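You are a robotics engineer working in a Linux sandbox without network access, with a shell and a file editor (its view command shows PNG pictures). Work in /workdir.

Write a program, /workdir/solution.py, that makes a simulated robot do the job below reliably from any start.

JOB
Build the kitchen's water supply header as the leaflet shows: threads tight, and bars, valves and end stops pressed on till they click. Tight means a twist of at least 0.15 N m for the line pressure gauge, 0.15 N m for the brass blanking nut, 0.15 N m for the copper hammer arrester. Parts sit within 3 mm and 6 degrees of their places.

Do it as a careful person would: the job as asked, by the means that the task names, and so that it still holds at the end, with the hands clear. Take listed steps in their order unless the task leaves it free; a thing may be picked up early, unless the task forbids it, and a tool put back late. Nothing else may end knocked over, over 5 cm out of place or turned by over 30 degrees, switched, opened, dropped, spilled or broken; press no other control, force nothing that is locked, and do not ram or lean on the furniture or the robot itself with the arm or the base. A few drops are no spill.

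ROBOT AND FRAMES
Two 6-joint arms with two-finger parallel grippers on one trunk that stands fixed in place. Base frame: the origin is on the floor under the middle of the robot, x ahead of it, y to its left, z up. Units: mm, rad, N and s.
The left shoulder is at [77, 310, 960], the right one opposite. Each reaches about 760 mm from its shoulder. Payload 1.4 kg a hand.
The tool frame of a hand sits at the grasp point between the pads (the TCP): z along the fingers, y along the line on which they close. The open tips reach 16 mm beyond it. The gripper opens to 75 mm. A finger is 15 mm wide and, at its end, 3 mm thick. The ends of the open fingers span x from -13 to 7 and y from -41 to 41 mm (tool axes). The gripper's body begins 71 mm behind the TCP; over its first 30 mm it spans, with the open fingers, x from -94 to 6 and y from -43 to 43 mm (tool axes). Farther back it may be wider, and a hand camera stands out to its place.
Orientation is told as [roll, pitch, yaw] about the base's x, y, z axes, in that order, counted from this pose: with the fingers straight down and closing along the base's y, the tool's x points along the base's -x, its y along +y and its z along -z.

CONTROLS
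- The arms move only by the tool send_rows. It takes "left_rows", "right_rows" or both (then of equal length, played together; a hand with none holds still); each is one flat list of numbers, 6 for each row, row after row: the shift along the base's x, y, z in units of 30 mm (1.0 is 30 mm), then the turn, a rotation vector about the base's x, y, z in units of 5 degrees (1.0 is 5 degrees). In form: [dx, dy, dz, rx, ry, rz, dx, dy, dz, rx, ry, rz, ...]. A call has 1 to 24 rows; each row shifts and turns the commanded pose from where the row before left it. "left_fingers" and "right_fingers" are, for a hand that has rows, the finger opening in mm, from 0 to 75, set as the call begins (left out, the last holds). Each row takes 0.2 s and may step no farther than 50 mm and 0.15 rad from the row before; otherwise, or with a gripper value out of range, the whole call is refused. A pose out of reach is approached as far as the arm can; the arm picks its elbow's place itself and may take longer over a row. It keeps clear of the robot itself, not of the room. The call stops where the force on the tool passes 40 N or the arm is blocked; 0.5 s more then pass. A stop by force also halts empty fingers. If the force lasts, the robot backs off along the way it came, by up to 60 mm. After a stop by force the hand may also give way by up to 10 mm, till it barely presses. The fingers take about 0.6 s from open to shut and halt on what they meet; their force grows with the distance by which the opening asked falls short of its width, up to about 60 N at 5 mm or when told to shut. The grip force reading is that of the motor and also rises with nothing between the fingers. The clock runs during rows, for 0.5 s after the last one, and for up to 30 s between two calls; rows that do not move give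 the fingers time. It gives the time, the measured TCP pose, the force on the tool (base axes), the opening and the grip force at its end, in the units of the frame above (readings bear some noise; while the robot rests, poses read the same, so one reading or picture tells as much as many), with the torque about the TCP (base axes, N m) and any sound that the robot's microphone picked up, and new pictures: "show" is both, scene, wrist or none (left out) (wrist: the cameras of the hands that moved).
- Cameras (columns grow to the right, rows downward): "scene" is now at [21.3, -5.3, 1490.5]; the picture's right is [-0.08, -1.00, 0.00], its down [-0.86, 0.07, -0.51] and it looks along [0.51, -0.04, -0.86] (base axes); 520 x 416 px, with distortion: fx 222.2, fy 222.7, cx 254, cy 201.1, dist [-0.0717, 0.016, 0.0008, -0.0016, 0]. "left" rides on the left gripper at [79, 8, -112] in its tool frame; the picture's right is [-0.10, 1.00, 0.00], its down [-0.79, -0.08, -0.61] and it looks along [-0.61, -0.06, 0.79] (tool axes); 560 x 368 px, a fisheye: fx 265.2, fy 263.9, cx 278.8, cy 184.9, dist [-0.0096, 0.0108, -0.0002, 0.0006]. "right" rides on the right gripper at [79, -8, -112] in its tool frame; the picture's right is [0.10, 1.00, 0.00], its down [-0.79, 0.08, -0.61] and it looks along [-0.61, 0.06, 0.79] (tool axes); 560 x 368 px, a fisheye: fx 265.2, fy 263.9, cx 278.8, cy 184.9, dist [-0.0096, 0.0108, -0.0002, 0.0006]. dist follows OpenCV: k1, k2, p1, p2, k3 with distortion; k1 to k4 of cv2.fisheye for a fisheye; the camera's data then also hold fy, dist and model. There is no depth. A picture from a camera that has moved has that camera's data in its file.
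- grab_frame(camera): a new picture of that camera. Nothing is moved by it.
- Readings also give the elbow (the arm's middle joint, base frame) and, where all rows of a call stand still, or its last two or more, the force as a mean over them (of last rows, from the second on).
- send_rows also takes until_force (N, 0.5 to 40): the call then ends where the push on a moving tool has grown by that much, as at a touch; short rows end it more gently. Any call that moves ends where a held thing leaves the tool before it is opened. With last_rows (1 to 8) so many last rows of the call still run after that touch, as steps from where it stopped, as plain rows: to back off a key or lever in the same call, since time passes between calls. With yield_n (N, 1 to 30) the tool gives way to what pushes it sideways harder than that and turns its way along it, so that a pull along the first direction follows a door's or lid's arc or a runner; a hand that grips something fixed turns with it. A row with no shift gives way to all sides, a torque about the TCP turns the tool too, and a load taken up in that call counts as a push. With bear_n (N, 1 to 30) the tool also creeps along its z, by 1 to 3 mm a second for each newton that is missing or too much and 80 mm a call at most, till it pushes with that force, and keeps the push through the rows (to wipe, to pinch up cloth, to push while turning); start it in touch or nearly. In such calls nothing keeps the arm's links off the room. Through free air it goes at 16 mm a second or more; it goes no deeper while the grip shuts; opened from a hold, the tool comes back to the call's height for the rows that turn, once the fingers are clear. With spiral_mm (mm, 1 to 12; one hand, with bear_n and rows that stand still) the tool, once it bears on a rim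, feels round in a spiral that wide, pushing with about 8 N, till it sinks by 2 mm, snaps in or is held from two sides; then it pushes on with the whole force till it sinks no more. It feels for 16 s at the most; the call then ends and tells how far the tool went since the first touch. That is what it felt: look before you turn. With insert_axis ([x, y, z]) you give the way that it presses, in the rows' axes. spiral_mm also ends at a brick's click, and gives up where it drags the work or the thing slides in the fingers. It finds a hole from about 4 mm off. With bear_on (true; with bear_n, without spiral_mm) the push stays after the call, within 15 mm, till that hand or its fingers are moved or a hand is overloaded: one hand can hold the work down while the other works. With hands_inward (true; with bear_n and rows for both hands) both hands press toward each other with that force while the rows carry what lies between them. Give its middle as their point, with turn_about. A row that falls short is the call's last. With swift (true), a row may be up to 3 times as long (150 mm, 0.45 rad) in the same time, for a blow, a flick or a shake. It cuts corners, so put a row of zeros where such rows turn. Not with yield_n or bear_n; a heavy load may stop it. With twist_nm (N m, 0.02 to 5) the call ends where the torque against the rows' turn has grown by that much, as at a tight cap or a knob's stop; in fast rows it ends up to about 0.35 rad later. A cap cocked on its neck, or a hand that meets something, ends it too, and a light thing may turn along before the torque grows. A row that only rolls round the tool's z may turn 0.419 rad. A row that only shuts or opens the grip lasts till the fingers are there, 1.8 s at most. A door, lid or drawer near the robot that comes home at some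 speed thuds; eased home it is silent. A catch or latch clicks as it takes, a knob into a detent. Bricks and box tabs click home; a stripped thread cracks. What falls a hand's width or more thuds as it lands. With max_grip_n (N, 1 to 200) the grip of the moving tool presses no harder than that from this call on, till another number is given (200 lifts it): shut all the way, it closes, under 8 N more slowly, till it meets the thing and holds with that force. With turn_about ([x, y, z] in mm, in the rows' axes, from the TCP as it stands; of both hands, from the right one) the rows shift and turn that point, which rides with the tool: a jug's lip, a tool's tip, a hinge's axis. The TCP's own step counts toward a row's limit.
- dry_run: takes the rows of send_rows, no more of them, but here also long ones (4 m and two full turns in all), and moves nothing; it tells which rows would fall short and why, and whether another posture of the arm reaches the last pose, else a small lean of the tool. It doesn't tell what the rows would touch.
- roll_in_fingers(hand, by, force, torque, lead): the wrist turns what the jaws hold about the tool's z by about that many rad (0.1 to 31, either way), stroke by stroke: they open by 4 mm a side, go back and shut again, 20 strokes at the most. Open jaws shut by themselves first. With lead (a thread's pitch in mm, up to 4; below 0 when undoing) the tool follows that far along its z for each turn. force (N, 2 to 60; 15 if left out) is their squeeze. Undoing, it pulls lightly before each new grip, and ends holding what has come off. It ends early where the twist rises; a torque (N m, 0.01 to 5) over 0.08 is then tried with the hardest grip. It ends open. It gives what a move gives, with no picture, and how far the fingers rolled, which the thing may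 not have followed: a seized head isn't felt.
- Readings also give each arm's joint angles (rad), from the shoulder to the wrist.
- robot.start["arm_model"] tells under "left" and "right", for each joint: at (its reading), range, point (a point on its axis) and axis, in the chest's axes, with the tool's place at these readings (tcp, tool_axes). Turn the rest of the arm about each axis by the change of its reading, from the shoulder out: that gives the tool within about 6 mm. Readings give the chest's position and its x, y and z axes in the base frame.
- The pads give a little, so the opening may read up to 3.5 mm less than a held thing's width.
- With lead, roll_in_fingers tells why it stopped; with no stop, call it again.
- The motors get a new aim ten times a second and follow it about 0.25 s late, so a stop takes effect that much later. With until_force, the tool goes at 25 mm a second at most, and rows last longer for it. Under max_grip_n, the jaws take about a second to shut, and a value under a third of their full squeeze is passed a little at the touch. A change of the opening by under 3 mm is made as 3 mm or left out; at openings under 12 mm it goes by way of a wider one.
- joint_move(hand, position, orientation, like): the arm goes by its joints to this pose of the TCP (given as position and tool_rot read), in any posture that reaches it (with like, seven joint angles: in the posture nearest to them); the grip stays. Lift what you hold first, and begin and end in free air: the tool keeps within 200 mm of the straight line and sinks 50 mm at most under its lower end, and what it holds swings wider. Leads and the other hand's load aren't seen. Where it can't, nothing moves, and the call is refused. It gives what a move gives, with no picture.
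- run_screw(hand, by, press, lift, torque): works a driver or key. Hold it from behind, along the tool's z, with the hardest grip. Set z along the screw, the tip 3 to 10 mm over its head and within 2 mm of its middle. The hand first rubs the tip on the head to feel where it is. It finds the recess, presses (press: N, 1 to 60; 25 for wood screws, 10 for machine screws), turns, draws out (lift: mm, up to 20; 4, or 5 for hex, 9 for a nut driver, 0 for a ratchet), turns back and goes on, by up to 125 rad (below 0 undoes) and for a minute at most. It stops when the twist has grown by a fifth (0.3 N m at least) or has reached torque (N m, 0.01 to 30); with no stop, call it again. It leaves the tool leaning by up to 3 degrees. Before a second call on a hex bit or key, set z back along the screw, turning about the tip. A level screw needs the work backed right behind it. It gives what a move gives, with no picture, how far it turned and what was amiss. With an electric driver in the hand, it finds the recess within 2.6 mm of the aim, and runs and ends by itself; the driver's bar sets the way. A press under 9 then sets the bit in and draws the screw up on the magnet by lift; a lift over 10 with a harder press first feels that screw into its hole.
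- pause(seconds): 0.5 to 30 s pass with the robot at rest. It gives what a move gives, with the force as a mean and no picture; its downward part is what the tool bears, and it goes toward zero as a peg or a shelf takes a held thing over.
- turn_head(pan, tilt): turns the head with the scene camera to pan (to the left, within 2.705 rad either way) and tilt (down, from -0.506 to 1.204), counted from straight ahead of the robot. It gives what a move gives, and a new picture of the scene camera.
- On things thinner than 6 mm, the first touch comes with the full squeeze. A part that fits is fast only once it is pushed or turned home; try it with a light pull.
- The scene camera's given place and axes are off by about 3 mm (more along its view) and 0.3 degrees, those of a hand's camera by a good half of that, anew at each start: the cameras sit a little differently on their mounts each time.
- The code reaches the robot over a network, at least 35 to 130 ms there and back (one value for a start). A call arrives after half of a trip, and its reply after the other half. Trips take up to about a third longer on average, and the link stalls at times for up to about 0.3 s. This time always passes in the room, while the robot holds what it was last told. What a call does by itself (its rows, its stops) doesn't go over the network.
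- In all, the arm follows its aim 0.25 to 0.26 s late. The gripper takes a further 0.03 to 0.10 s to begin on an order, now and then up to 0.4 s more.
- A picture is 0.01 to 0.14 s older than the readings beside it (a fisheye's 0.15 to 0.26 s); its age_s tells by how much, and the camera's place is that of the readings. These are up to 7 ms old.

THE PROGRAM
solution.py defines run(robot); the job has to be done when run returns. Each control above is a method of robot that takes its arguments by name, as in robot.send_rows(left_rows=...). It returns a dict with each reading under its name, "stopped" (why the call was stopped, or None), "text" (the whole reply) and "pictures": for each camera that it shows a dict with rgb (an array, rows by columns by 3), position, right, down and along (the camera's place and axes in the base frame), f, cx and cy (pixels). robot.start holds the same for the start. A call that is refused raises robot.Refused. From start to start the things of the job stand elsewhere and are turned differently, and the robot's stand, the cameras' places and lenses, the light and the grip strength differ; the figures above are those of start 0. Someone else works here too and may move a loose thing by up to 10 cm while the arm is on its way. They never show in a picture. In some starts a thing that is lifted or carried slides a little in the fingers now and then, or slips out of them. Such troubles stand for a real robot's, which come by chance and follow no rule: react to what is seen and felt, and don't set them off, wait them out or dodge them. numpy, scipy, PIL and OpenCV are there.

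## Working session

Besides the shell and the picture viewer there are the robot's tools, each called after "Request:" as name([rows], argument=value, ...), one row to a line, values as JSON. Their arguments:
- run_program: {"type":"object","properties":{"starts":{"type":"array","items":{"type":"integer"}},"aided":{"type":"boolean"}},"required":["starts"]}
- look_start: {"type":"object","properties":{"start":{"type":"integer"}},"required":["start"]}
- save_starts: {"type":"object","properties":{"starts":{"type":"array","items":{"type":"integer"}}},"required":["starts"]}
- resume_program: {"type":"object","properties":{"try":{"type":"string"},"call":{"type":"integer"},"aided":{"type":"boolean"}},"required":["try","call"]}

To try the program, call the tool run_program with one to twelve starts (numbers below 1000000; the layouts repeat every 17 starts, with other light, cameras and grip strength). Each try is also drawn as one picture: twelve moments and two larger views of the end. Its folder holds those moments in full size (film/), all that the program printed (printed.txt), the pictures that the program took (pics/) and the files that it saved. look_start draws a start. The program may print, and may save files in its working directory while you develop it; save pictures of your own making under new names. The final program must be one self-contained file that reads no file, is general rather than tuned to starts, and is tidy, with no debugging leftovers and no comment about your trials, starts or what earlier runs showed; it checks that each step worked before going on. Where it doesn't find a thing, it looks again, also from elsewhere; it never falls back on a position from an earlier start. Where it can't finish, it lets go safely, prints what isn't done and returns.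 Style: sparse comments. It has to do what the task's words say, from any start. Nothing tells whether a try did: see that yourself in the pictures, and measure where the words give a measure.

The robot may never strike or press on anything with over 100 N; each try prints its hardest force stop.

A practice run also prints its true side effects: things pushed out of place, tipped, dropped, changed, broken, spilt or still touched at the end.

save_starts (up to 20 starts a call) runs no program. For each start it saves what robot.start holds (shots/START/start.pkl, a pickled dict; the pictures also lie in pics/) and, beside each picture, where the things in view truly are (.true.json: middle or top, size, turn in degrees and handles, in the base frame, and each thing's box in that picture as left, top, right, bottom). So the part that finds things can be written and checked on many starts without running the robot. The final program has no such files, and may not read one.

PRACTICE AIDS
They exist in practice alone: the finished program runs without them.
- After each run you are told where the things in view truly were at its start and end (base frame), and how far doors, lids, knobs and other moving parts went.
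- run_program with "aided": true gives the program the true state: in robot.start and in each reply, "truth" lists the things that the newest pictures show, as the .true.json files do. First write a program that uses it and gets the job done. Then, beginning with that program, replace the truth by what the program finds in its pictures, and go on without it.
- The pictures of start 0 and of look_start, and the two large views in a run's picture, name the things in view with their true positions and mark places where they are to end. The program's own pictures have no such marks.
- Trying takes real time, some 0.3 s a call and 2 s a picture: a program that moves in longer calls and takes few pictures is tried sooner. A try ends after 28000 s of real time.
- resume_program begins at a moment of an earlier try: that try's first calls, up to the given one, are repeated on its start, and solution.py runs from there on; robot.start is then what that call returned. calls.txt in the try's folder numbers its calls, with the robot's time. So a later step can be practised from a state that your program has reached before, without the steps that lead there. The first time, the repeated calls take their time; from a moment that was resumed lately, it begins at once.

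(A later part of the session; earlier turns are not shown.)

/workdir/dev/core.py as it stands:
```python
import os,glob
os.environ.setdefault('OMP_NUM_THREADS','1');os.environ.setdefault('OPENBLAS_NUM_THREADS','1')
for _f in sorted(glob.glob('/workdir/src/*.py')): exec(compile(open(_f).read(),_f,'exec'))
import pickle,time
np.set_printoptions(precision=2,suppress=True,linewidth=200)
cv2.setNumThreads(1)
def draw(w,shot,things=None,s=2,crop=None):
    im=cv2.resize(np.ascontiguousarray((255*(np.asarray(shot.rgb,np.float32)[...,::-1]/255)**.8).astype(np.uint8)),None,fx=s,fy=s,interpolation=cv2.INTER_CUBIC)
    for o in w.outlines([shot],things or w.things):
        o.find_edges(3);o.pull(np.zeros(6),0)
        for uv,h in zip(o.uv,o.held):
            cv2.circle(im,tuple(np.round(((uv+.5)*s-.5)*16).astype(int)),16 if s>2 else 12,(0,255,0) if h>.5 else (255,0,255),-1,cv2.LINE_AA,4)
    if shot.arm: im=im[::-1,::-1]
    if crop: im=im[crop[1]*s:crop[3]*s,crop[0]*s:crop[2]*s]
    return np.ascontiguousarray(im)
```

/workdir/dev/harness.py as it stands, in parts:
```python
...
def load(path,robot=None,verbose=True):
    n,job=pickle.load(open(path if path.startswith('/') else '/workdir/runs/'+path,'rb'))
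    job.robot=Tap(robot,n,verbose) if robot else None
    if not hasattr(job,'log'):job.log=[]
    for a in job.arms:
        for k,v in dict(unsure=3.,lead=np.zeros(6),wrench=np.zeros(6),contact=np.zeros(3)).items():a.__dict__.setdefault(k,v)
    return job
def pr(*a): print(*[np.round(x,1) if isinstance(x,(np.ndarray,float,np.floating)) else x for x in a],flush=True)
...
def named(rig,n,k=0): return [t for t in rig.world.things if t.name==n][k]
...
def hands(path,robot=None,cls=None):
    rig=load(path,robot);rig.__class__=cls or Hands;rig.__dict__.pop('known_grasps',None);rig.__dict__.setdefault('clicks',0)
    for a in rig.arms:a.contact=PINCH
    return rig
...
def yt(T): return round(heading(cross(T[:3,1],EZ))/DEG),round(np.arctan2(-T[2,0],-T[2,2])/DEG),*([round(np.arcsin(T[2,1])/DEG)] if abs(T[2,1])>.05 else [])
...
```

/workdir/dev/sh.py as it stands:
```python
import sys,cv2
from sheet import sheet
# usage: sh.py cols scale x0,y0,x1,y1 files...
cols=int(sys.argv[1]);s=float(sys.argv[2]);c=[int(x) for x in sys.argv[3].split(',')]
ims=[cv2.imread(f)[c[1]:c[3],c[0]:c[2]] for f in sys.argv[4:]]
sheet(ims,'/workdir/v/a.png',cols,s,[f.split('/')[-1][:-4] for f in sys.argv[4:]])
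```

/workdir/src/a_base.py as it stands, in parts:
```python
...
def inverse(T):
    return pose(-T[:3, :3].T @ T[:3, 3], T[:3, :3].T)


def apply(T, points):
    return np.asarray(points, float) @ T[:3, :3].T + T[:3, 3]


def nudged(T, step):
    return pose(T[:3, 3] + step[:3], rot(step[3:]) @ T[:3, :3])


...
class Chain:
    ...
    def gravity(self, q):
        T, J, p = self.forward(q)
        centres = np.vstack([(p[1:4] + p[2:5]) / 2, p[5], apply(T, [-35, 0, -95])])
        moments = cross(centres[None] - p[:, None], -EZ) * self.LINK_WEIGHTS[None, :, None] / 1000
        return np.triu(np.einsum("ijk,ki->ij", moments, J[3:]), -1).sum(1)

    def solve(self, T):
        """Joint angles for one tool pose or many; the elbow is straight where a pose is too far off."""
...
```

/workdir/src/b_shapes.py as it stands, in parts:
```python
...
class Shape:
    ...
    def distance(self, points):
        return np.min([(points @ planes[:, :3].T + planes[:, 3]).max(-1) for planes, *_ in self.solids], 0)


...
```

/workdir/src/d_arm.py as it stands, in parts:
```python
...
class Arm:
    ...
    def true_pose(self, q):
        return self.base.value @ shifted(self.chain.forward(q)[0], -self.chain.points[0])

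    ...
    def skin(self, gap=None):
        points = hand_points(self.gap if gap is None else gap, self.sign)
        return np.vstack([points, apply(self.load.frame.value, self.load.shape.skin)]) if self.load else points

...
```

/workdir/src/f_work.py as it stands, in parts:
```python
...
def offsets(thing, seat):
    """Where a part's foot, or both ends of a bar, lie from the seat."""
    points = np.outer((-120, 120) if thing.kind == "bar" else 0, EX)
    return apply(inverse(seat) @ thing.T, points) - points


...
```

```bash
cd /workdir/runs && grep -n "" 025_start67/log.txt | sed -n '8,95p' | cut -c1-170
```

```text
8:== checkpoint stock at call 57 t=107.7
9:   cpu 40
10:LEG red bar left True 0.3 h [-30.   0.  41.] from (70, 35) to (-20, 35) [590.6  -1.8 765.8]
11:  #59 look red bar q 70 doubt 1.0 [492.2 374.2 749.7] [-0.3 -0.   0.1]
12:  #65 look red bar q 62 doubt 1 [588.9  -3.1 797. ] [  1.    0.  -91.3] inhand [-29.4   0.1  40.8] (71, 35)
13:  #70 look red bar q 62 doubt 1 [590.2   3.1 768. ] [  0.7   1.1 -90.1] inhand [-29.5  -0.9  41. ] (72, 34)
14:  #70 t=137.9 lower red bar 0 [-0.4  4.9  2.2  1.1  0.3 -0.1]
15:  #78 look red bar q 62 doubt 1 [590.3  -1.8 766.5] [ -0.2   0.4 -90.1] inhand [-29.9  -1.7  41. ] (72, 34)
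16:  #78 t=146.8 lower red bar 1 [-0.3  0.   0.7  0.1  0.4 -0. ]
17:  #79 t=148.9 press red bar 4 [-0.8  0.4 -1.2] [ 0.7  0.4  1.2 -0.1 -0.3  0.2]
18:  #80 t=150.4 press red bar 9 [-9.8  5.   6.1] [ 0.2  0.   0.7  0.  -0.3  0.1]
19:  #81 t=151.8 press red bar 14 [-2.2  1.1 11.8] [ 0.5  0.2  1.2 -0.2 -0.2  0. ]
20:  #82 t=153.3 press red bar 19 [-1.2  0.8 14.6] [ 0.1  0.9  1.4  0.1 -0.   0.1]
21:  #83  ['heard: snap']
22:  #83 t=154.8 press red bar 24 [-0.6 -0.3 21.2] [-1.4  1.7 -0.9  0.2  0.   0.1]
23:  #87 look red bar q 63 doubt 1.5 [590.   -1.6 765.8] [ -0.5   0.6 -90.2]
24:  #87 t=159.3 check red bar [-0.2 -0.4  0.1 -0.2 -1.  -0.1] [-0.7  0.1 -0.1]
25:== checkpoint 00 at call 87 t=159.3
26:   cpu 43
27:LEG blue bar right True 0.2 h [30.  0. 41.] from (73, 20) to (-10, 20) [490.7  -1.8 765.8]
28:  #90 look blue bar q 74 doubt 1.0 [ 478.3 -411.4  749. ] [-0.5  0.2 -6.8]
29:  #95 look blue bar q 71 doubt 1 [488.9  -1.4 797. ] [  0.1  -0.2 -89.8] inhand [29.9  1.  39.2] (80, 20)
30:  #102 look blue bar q 70 doubt 1 [490.1  -5.9 768.6] [ -0.2  -1.2 -89.9] inhand [29.9  0.7 39.1] (80, 18)
31:  #102 t=185.2 lower blue bar 0 [-0.5 -4.1  2.8 -0.9 -0.6  0.1]
32:  #109 look blue bar q 69 doubt 1 [489.7  -5.4 768.4] [ -1.2  -0.3 -90. ] inhand [29.9  0.4 39. ] (79, 18)
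33:  #109 t=193.3 lower blue bar 1 [-0.9 -3.6  2.7 -1.   0.6  0.1]
34:  #110 t=195.6 press blue bar 4 [3.1 0.5 1.9] [-0.5 -3.   2.6 -0.5 -0.  -0.2]
35:  #111 t=197.0 press blue bar 9 [7.  3.5 7.2] [-0.4 -2.   3.  -0.4  0.1 -0.2]
36:  #112 t=198.5 press blue bar 14 [-2.2 -3.4 10.4] [-0.4 -1.8  2.7 -0.3 -0.1 -0.1]
37:  #113 t=199.9 press blue bar 19 [ 0.3  0.4 17.3] [ 0.2 -1.3  2.5 -0.2 -0.3 -0.2]
38:  #114 t=201.4 press blue bar 24 [ 0.4 -0.7 21.3] [ 0.4 -1.1  2.7 -0.2 -0.3 -0.1]
39:  #115 t=202.8 press blue bar 28 [ 0.6 -1.1 25. ] [-1.1 -2.1  1.5 -0.5  0.1 -0.2]
40:  #116 t=204.3 press blue bar 32 [-1.5 -0.3 26.3] [-2.7 -3.2 -3.9 -0.7  0.5 -0.2]
41:  #120 look blue bar q 72 doubt 1.5 [489.9  -5.4 768.5] [ -0.8  -0.6 -89.9]
42:  #120 t=209.2 check blue bar [ 3.6 -0.9  1.   3.6 -0.4  4.6] [-0.2 -0.9  0.1]
43:!! #120 t=209.2 Trouble("the blue bar isn't home")
44:the blue bar isn't home
45:LEG blue bar right True 0.2 h [30.  0. 41.] from (40, 24) to (40, 25) [490.6  -1.8 765.7]
46:  #122 look blue bar q 73 doubt 1.0 [490.1  -5.7 768.3] [ -1.3  -0.4 -90.1]
47:  #126 t=218.1 press blue bar 4 [-1.5 -1.2  1.8] [-0.8 -2.7  2.1 -0.5 -0.1  0.1]
48:  #127 t=219.5 press blue bar 9 [-0.3 -2.1  8.8] [-0.8 -2.2  2.5 -0.5  0.1  0.2]
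49:  #128 t=220.9 press blue bar 14 [-1.4 -1.3 13.6] [-0.5 -1.9  2.7 -0.5 -0.   0.3]
50:  #129 t=222.4 press blue bar 19 [-4.  -1.6 16. ] [-0.8 -2.4  2.5 -0.6 -0.   0.4]
51:  #130 t=223.8 press blue bar 24 [-0.3 -1.3 21. ] [-1.3 -2.7  2.3 -0.7  0.1  0.5]
52:  #131 t=225.3 press blue bar 28 [-2.4 -1.4 24.2] [-3.3 -4.1 -0.9 -1.   0.4  0.5]
53:  #132 t=226.8 press blue bar 32 [ 0.2 -0.9 29.3] [-3.7 -4.5 -3.9 -1.   0.5  0.5]
54:  #136 look blue bar q 74 doubt 1.5 [490.1  -5.6 768.2] [ -1.5  -0.2 -90.1]
55:  #136 t=231.7 check blue bar [ 3.9 -0.2  0.2  3.8 -0.7  4.9] [-0.9 -1.1 -0.1]
56:!! #136 t=231.7 Trouble("the blue bar isn't home")
57:the blue bar isn't home
58:LEG blue bar right True 0.2 h [30.  0. 41.] from (40, 24) to (40, 25) [490.6  -1.8 765.7]
59:  #138 look blue bar q 74 doubt 1.0 [490.2  -5.8 768.3] [ -1.4  -0.3 -90.1]
60:  #141 t=238.1 press blue bar 4 [-5.6 -2.9  1.4] [-0.7 -2.6  2.7 -0.5  0.1 -0. ]
61:  #142 t=239.6 press blue bar 9 [ 0.4 -1.5  8.8] [-0.5 -2.   3.1 -0.5 -0.1  0.1]
62:  #143 t=241.1 press blue bar 14 [-2.4 -0.7 12.2] [-0.3 -2.   3.2 -0.4 -0.1  0.1]
63:  #144 t=242.6 press blue bar 19 [-5.  -2.8 17.2] [-0.7 -2.2  2.9 -0.5 -0.1  0.2]
64:  #145 t=244.1 press blue bar 24 [-0.8 -0.8 21.9] [-1.9 -3.1  1.9 -0.6  0.1  0.2]
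65:  #146 t=245.5 press blue bar 28 [-0.5 -2.1 26. ] [-2.8 -3.7  0.6 -0.7  0.2  0.2]
66:  #147 t=247.0 press blue bar 32 [-0.6 -0.9 28.7] [-3.8 -4.6 -3.3 -1.1  0.7  0.3]
67:  #151 look blue bar q 73 doubt 1.5 [490.3  -5.9 768.3] [ -1.5  -0.3 -90.1]
68:  #151 t=251.8 check blue bar [ 4.2 -0.1  0.2  4.1 -0.5  4.9] [-0.8 -1.1 -0.1]
69:!! #151 t=251.8 Trouble("the blue bar isn't home")
70:the blue bar isn't home
71:LEG blue bar right True 0.2 h [30.  0. 41.] from (40, 24) to (40, 25) [490.6  -1.7 765.7]
72:  #153 look blue bar q 75 doubt 1.0 [490.5  -6.  768.2] [ -1.4  -0.3 -90.1]
73:  #158 look blue bar q 76 doubt 1 [490.3  -1.4 798.3] [  0.6  -0.1 -90. ] inhand [30.6 -1.  38.5] (130, 24)
74:  #163 look blue bar q 75 doubt 1 [489.7  -7.3 768.2] [ -1.3  -0.2 -90. ] inhand [30.7 -1.1 38.7] (130, 24)
75:  #163 t=265.3 lower blue bar 0 [-0.9 -5.6  2.6 -1.   0.7  0. ]
76:  #168 look blue bar q 75 doubt 1 [489.7  -5.6 768.1] [ -1.3  -0.4 -90.1] inhand [30.8 -1.1 38.7] (131, 24)
77:  #168 t=271.5 lower blue bar 1 [-0.8 -3.9  2.5 -1.   0.6 -0.1]
78:  #169 t=273.7 press blue bar 4 [-4.7 -2.6  1.8] [-0.6 -3.3  2.2 -0.6  0.   0. ]
79:  #170 t=275.2 press blue bar 9 [ 1.4 -1.1  9.3] [-0.8 -2.2  2.4 -0.6  0.1  0.1]
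80:  #171 t=276.7 press blue bar 14 [ 1.4 -0.6 14. ] [-0.6 -1.7  2.7 -0.5  0.   0.3]
81:  #172 t=278.1 press blue bar 19 [-0.7 -0.2 18. ] [-0.1 -2.   3.  -0.6 -0.   0.3]
82:  #173 t=279.6 press blue bar 24 [-0.4 -1.1 23.1] [-1.8 -2.9  1.6 -0.7  0.3  0.3]
83:  #174 t=281.0 press blue bar 28 [-0.4  0.1 26.1] [-2.4 -3.3  1.  -0.8  0.3  0.3]
84:  #175 t=282.5 press blue bar 32 [-4.7 -2.7 28.1] [-4.  -4.8 -4.2 -1.1  0.6  0.4]
85:  #179 look blue bar q 74 doubt 1.5 [490.3  -1.7 767. ] [ -0.3   0.2 -90.2]
86:  #179 t=287.6 check blue bar [ 0.  -0.   1.4  0.  -0.6  1.4] [-0.4 -0.  -0.1]
87:!! #179 t=287.6 Trouble("the blue bar hasn't clicked")
88:the blue bar hasn't clicked
89:LEG blue bar right True 0.2 h [30.  0. 41.] from (30, 25) to (30, 25) [490.6  -1.7 765.7]
90:  #181 look blue bar q 75 doubt 1.0 [490.2  -1.6 767.1] [ -0.5   0.4 -90.2]
91:  #184 t=294.3 press blue bar 4 [1.7 1.2 0.6] [ 0.1  0.5  2.2  0.5 -0.2 -0.1]
92:  #185 t=295.8 press blue bar 9 [-0.8 -0.7  5.1] [-0.4  0.9  1.6  0.4 -0.1 -0.1]
93:  #186 t=297.3 press blue bar 14 [-0.2  0.  11.6] [ 0.3  1.3  2.1  0.4 -0.1 -0. ]
94:  #187  ['heard: snap']
95:  #187 t=298.7 press blue bar 19 [-0.8 -1.  15.9] [-0.1  0.5  0.7  0.1  0.1 -0.1]
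```

```bash
cd /workdir/runs && sed -n '96,400p' 025_start67/log.txt | grep -v " turn " | cut -c1-170 | head -90; sed -n 4,8p 025_start67/log.txt | cut -c1-900
```

```text
  #191 look blue bar q 74 doubt 1.5 [490.1  -2.1 765.9] [ -0.5   0.5 -90. ]
  #191 t=302.9 check blue bar [ 0.4 -0.5  0.3  0.4 -0.5  0.3] [-0.6 -0.  -0. ]
== checkpoint 01 at call 191 t=302.9
   cpu 52
LEG nut left True 2.4 h [ 0.  0. 17.] from (-81, 50) to (0, 49) [590.1 -32.1 793.7]
  #194 look nut q 62 doubt 1.0 [602.8 185.2 739.1] [-0.7 -0.1 88.8]
  #200 look nut q 57 doubt 1 [588.3 -31.9 816.8] [  4.5   0.5 167.8] inhand [-0.2  0.2 17.4] (-168, 52)
  #206 look nut q 65 doubt 1 [589.  -32.2 801.6] [  3.3   0.  170.6] inhand [-0.4  0.4 17.4] (-169, 54)
  #206 t=330.5 lower nut 0 [-1.1 -0.2  8.   0.1  1.4  0.9]
  #208 look nut q 69 doubt 1 [589.4 -31.3 801.6] [  1.   -0.  127.6] inhand [-0.8  0.1 17.1] (-168, 53)
  #211 t=337.2 stroke nut right [ 0.  0. 17.] 90.0 57
  #214 look nut q 70 doubt 1.0 [590.5 -32.4 802.1] [  0.   -0.3 127.3]
  #217 t=356.2 screw nut 1 8.0 0 90.0 0.7
  #219 t=363.7 screw nut 2 7.6 0 180.0 1.0
  #221 t=371.4 screw nut 3 7.2 0 270.0 1.4
  #224 look nut q 64 doubt 1.0 [590.2 -32.7 800.7] [  0.2  -0.2 129.6]
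  #224 t=379.0 screw nut 4 7.1 0 0.0 1.5
  #226 t=387.1 screw nut 5 6.7 0 90.0 1.4
  #228 t=394.8 screw nut 6 6.3 0 180.0 1.3
  #230 t=402.4 screw nut 7 6.0 0 270.0 1.2
  #233 look nut q 63 doubt 1.0 [590.3 -32.9 799.3] [ -0.2  -0.3 130.3]
  #233 t=409.9 screw nut 8 5.7 0 0.0 1.1
  #235 t=418.0 screw nut 9 5.3 0 90.0 1.2
  #237 t=425.5 screw nut 10 4.9 0 180.0 1.3
  #239 t=433.0 screw nut 11 4.6 0 270.0 1.4
  #242 look nut q 64 doubt 1.0 [590.3 -32.8 797.9] [ -0.   -0.7 132.8]
  #242 t=440.6 screw nut 12 4.3 0 0.0 1.3
  #244 t=448.6 screw nut 13 3.9 0 90.0 1.4
  #246 t=456.1 screw nut 14 3.5 0 180.0 1.3
  #248 t=463.8 screw nut 15 3.2 0 270.0 1.4
  #251 look nut q 66 doubt 1.0 [590.2 -32.8 796.4] [  0.   -0.2 134.8]
  #251 t=471.4 screw nut 16 2.9 0 0.0 1.4
  #253 t=479.5 screw nut 17 2.5 0 90.0 1.4
  #255 t=487.2 screw nut 18 2.1 0 180.0 1.4
  #257 t=494.7 screw nut 19 1.7 0 270.0 1.5
  #260 look nut q 66 doubt 1.0 [590.2 -32.8 794.9] [ -0.4   0.2 137.4]
  #260 t=502.3 screw nut 20 1.4 0 0.0 1.4
  #263 look nut q 58 doubt 1.0 [590.4 -32.9 794.6] [-0.  -0.4 47.6]
  #263 t=510.3 screw nut 21 1.1 0 90.0 1.4
  #266 look nut q 65 doubt 1.0 [590.3 -32.8 794.2] [  0.1  -0.1 -40.5]
  #266 t=518.4 screw nut 22 0.7 0 0.0 1.4
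  #277 look nut q 62 doubt 1.0 [590.1 -32.9 793.9] [  -0.1    0.8 -128.7]
  #277 t=534.4 screw nut 23 0.4 0 90.0 1.4
  #286 look nut q 59 doubt 1.0 [589.9 -33.6 793.8] [ -0.   -0.7 170.5]
  #286 t=547.0 screw nut 24 0.3 1 160.4 1.4
== checkpoint 02 at call 287 t=549.0
   cpu 60
LEG gauge left True 0.4 h [ 0.  0. 39.] from (23, 35) to (-30, 35) [490.3 -92.  793.4]
  #290 look gauge q 3 doubt 4 [568.4 470.4 739.3] [  0.2  -0.3 -16.9]
!! #290 t=556.1 Lost("the gauge isn't where it was")
the gauge isn't where it was
  #297 t=567.9 examine gauge [ 332.  -598.5  758.4] [-0.9 -0.   0.5] 5 9 -30 0
  #297 t=567.9 examine gauge [ 254.  -605.1  761.4] [1. 0. 0.] 6 17 -12 0
  #301 t=582.2 examine gauge [ 374.4 -592.7  754.2] [-0.  -0.9  0.4] 1 5 -46 0
  #301 t=582.2 examine gauge [ 398.2 -593.4  752.4] [-0.  -0.9  0.4] 1 7 -44 0
  #307 t=597.4 examine gauge [ 360.5 -593.6  753.4] [-0.  -0.9  0.4] 1 5 -38 0
  #307 t=597.4 examine gauge [ 426.3 -596.5  749.4] [ 0.  -0.9  0.4] 1 3 -48 0
  #313 t=611.4 examine gauge [ 654.6 -609.6  758.2] [-0.9 -0.4  0.3] 5 4 -42 0
  #313 t=611.4 examine gauge [ 566.4 -623.   740. ] [-0. -0.  1.] 6 3 -39 0
  #318 t=623.3 examine gauge [607.2 588.4 752.6] [-0.5  0.8  0.4] 3 5 -44 0
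  #318 t=623.3 examine gauge [549.9 639.6 751.8] [ 0.9 -0.   0.4] 2 7 -36 0
  #323 t=634.1 examine gauge [ 580.1 -600.7  752.5] [-0.4 -0.8  0.4] 3 4 -43 0
  #323 t=634.1 examine gauge [ 556.8 -589.7  751.4] [-0.1 -0.9  0.5] 3 4 -45 0
  #329 t=645.6 examine gauge [627.  639.3 740.1] [-0. -0.  1.] 1 7 -40 0
  #335 t=656.6 examine gauge [ 679.8 -402.9  746.7] [-0.6  0.6  0.6] 12 11 -20 0
  #335 t=656.6 examine gauge [ 590.3 -378.4  754.8] [0.9 0.  0.5] 3 10 -18 0
  #339 t=666.2 examine gauge [ 719.7 -607.6  759.2] [-0.8 -0.6  0.1] 5 6 -42 0
  #339 t=666.2 examine gauge [ 664.5 -603.7  762.9] [ 0.1 -1.   0.2] 6 8 -33 0
  #352 t=694.9 examine gauge [ 312.6 -100.4  750.3] [-0.4 -0.8  0.5] 3 2 -28 0
  #352 t=694.9 examine gauge [ 316.2 -134.6  753.5] [-0.3 -0.8  0.5] 4 6 -34 0
  #361 t=716.6 examine gauge [ 623.2 -588.   753.5] [ 0.5 -0.8  0.4] 4 3 -45 0
  #361 t=716.6 examine gauge [ 641.8 -611.6  759.1] [-0.9 -0.4  0.3] 5 3 -40 0
  #374 t=743.7 examine gauge [606.2 672.8 747.5] [-0.2 -0.7  0.6] 7 9 -23 0
  #374 t=743.7 examine gauge [649.  654.5 749.4] [-0.7 -0.3  0.7] 4 8 -22 0
  #378 t=752.4 examine gauge [647.6 680.6 756.5] [-0.2 -0.9  0.4] 8 9 -25 0
  #378 t=752.4 examine gauge [661.5 609.9 753.9] [-0.6  0.6  0.5] 6 8 -36 0
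  #392 t=781.4 examine gauge [ 483.7 -595.6  750.2] [ 0.5 -0.7  0.5] 3 2 -40 0
  #392 t=781.4 examine gauge [ 555.6 -602.8  754.9] [ 0.5 -0.8  0.4] 3 3 -44 0
  #396 t=788.2 examine gauge [ 475.3 -587.3  752.8] [ 0.  -0.9  0.4] 3 1 -41 0
  #396 t=788.2 examine gauge [ 560.1 -596.4  756.7] [ 0.5 -0.8  0.3] 3 2 -47 0
  #408 t=815.8 examine gauge [ 469.5 -590.6  752.2] [-0.  -0.9  0.5] 2 6 -42 0
  #408 t=815.8 examine gauge [ 443.7 -591.1  751.1] [ 0.  -0.9  0.4] 1 5 -43 0
  #412 t=822.1 examine gauge [ 596.3 -604.5  750.4] [-0.4 -0.8  0.5] 3 3 -42 0
  #412 t=822.1 examine gauge [ 649.1 -609.9  751.1] [-0.5 -0.7  0.6] 3 5 -36 0
!! #412 t=822.1 Trouble("the gauge can't be found")
the gauge can't be found
  #418 t=831.0 examine gauge [ 588.3 -433.8  750.1] [ 0.9 -0.1  0.5] 5 12 -24 0
  #418 t=831.0 examine gauge [ 621.4 -471.   739.8] [ 0. -0.  1.] 4 5 -39 0
  #422 t=838.9 examine gauge [ 588.4 -436.9  748. ] [ 0.9 -0.1  0.5] 4 11 -18 0
  #422 t=838.9 examine gauge [ 664.  -486.9  749.5] [-0.2  0.9  0.4] 3 8 -37 0
board 73; tray 71; red bar 69; arrester 63; stop 63; stop 68; stop 64; stop 63; stop 64; tray 71; blue bar 61; red valve 71; blue valve 67; blue valve 68; red valve 61; blue valve 73; red pipe 58; blue pipe 61; blue pipe 61; red pipe 64; blue pipe 67;   #49 t=87.6 examine gauge [590.1 487.9 750.9] [-0.6 -0.5  0.7] 6 31 3 0
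  #49 t=87.6 examine gauge [594.  508.9 742.5] [-0.4 -0.7  0.6] 6 18 -13 0
  #53 t=97.7 examine gauge [568.4 470.5 739.4] [-0. -0.  1.] 8 72 57 0
  #57 t=107.7 examine nut [602.9 184.5 739. ] [-0.  0.  1.] 7 55 36 7
== checkpoint stock at call 57 t=107.7
```

View /workdir/runs/025_start67/film.png

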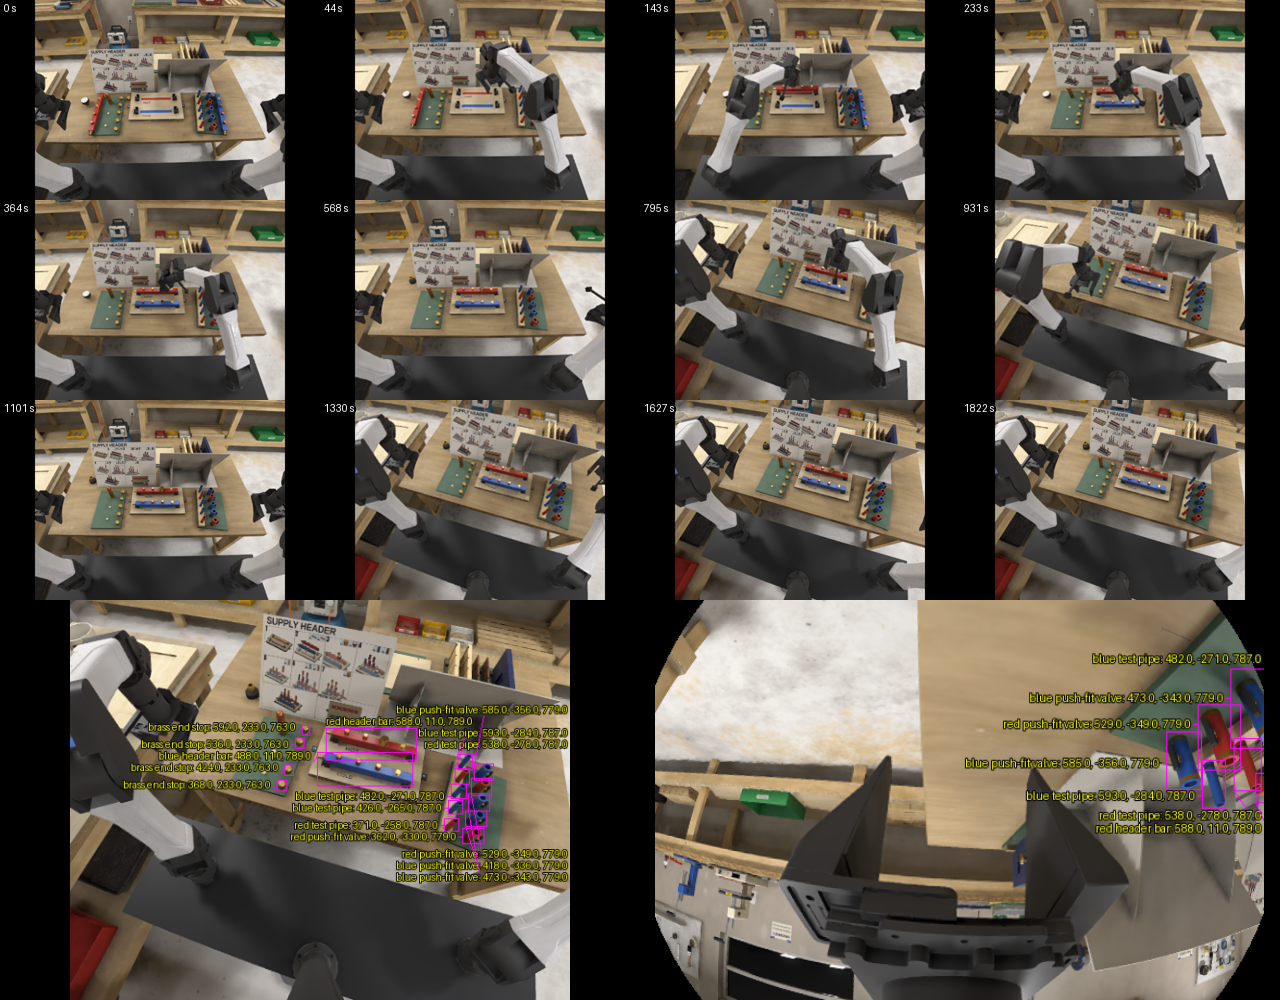

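```bash
cd /workdir/runs/025_start67 && ls pics | sed -n '1,400p' | grep png | tr '\n' ' ' | cut -c1-1500; sed -n 285,296p calls.txt; ls film; cd /workdir; python3 dev/sh.py 2 0.6 0,0,1120,736 runs/025_start67/ov_0290_left.jpg runs/025_start67/ov_0194_left.jpg
```

```text
000_left.png 000_right.png 000_scene.png 003_scene.png 006_left.png 008_left.png 011_left.png 014_left.png 016_left.png 019_left.png 021_left.png 024_left.png 026_left.png 029_left.png 033_right.png 035_right.png 038_right.png 040_right.png 042_right.png 045_right.png 048_right.png 050_right.png 053_right.png 055_right.png 060_left.png 062_left.png 065_left.png 067_left.png 070_left.png 072_left.png 075_left.png 082_left.png 088_left.png 097_left.png 107_left.png 111_right.png 117_right.png 124_right.png 132_right.png 145_right.png 147_right.png 162_right.png 165_right.png 179_right.png 181_right.png 186_right.png 192_right.png 197_right.png 209_right.png 211_right.png 222_right.png 226_left.png 233_left.png 239_left.png 241_left.png 248_right.png 259_right.png 270_right.png 280_right.png 290_right.png 300_right.png 304_right.png 307_right.png 319_right.png 328_right.png 332_left.png 333_left.png 334_right.png 337_right.png 340_right.png 342_right.png 344_right.png 347_right.png 350_right.png 353_scene.png 355_right.png 357_right.png 360_left.png 362_left.png 365_right.png 367_right.png 370_scene.png 372_left.png 374_left.png 378_right.png 380_right.png 382_right.png 384_right.png 388_left.png 390_left.png 392_left.png 394_left.png 396_left.png 398_left.png 400_left.png 402_left.png 406_right.png 408_right.png 411_left.png 413_left.png 415_left.png 417_left.png 419_left.png 421_left.png 423_left.png 426_left.png 429_left.png 432_right.png 434_right.png 436_right.png 438_right
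285 547.0 s send_rows
286 547.2 s grab_frame
287 549.0 s send_rows
288 553.5 s send_rows
289 556.1 s send_rows
290 556.3 s grab_frame
291 556.7 s grab_frame
292 556.8 s grab_frame
293 560.0 s send_rows
294 562.1 s send_rows
295 562.2 s grab_frame
296 567.9 s send_rows
00_0s.png
01_44s.png
02_143s.png
03_233s.png
04_364s.png
05_568s.png
06_795s.png
07_931s.png
08_1101s.png
09_1330s.png
10_1627s.png
11_1822s.png
```

View /workdir/v/a.png

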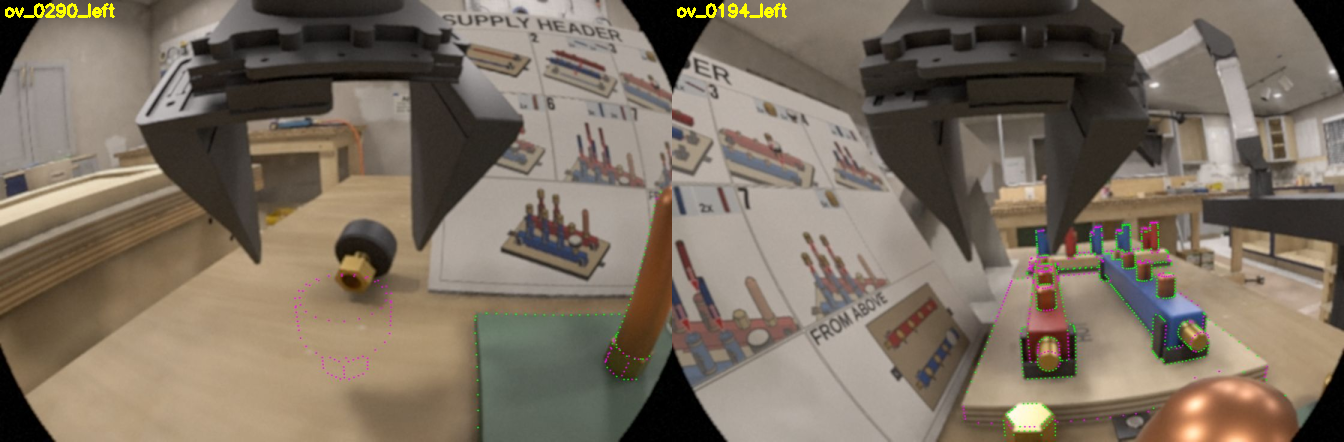

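```bash
cd /workdir/dev && cat > t6.py <<'E'
from harness import *
job=hands('025_start67/ck_02.pkl',None,Job);a=job.left;g=named(job,'gauge')
f=open('/workdir/runs/025_start67/calls.pkl','rb')
while True:
    n,name,kw,d=pickle.load(f)
    if n==289:break
pr(g.p,kw.keys(),d['left_wrist_force'])
T=a.aim
for r in np.reshape(kw['left_rows'],(-1,6)):
    T=nudged(T,r*np.r_[[30]*3,[5*DEG]*3]);q=a.chain.solve(T);X=a.true_pose(q+a.offsets.value+a.SAG*a.chain.gravity(q))
    P=apply(inverse(g.T)@X,a.skin(75));dist=g.shape.distance(P)
    pr(X[:3,3],yt(X),dist.min(),a.skin(75)[dist.argmin()])
E
python3 t6.py
```

```text
[568.4 470.4 739.3] dict_keys(['left_rows', 'left_fingers']) [-3.4, -0.9, -0.1]
[315.3 473.9 951.7] (3, 8) 196.4 [-45.  -51.2 -27. ]
[348.5 480.7 936.9] (5, 11, 4) 168.4 [-33.  -48.2 -15. ]
[381.8 485.2 921.5] (8, 14, 5) 141.7 [-23.  -45.8  -5. ]
[415.  487.4 905.5] (11, 18, 5) 110.5 [ -9. -42.  10.]
[447.7 487.4 889. ] (14, 21, 5) 83.8 [  1.5 -40.5  16. ]
[479.8 485.2 872.2] (16, 25, 5) 64.5 [  7.  -40.5  16. ]
[516.  479.7 852.3] (19, 29, 3) 45.3 [  7.  -40.5  16. ]
[550.6 471.4 832.2] (22, 34) 26.6 [  7.  -40.5  16. ]
[564.8 467.  823.5] (23, 35) 18.8 [  7.  -37.5  16. ]
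[564.8 467.  823.5] (23, 35) 18.8 [  7.  -37.5  16. ]
```

```bash
cd /workdir && python3 dev/sh.py 3 1.5 90,60,440,290 runs/025_start67/pics/003_scene.png runs/025_start80/pics/003_scene.png runs/025_start74/pics/003_scene.png runs/025_start69/pics/003_scene.png runs/022_start40/pics/003_scene.png runs/022_start43/pics/003_scene.png runs/022_start48/pics/003_scene.png runs/021_start27/pics/003_scene.png runs/021_start31/pics/003_scene.png
```

```text
(no output)
```

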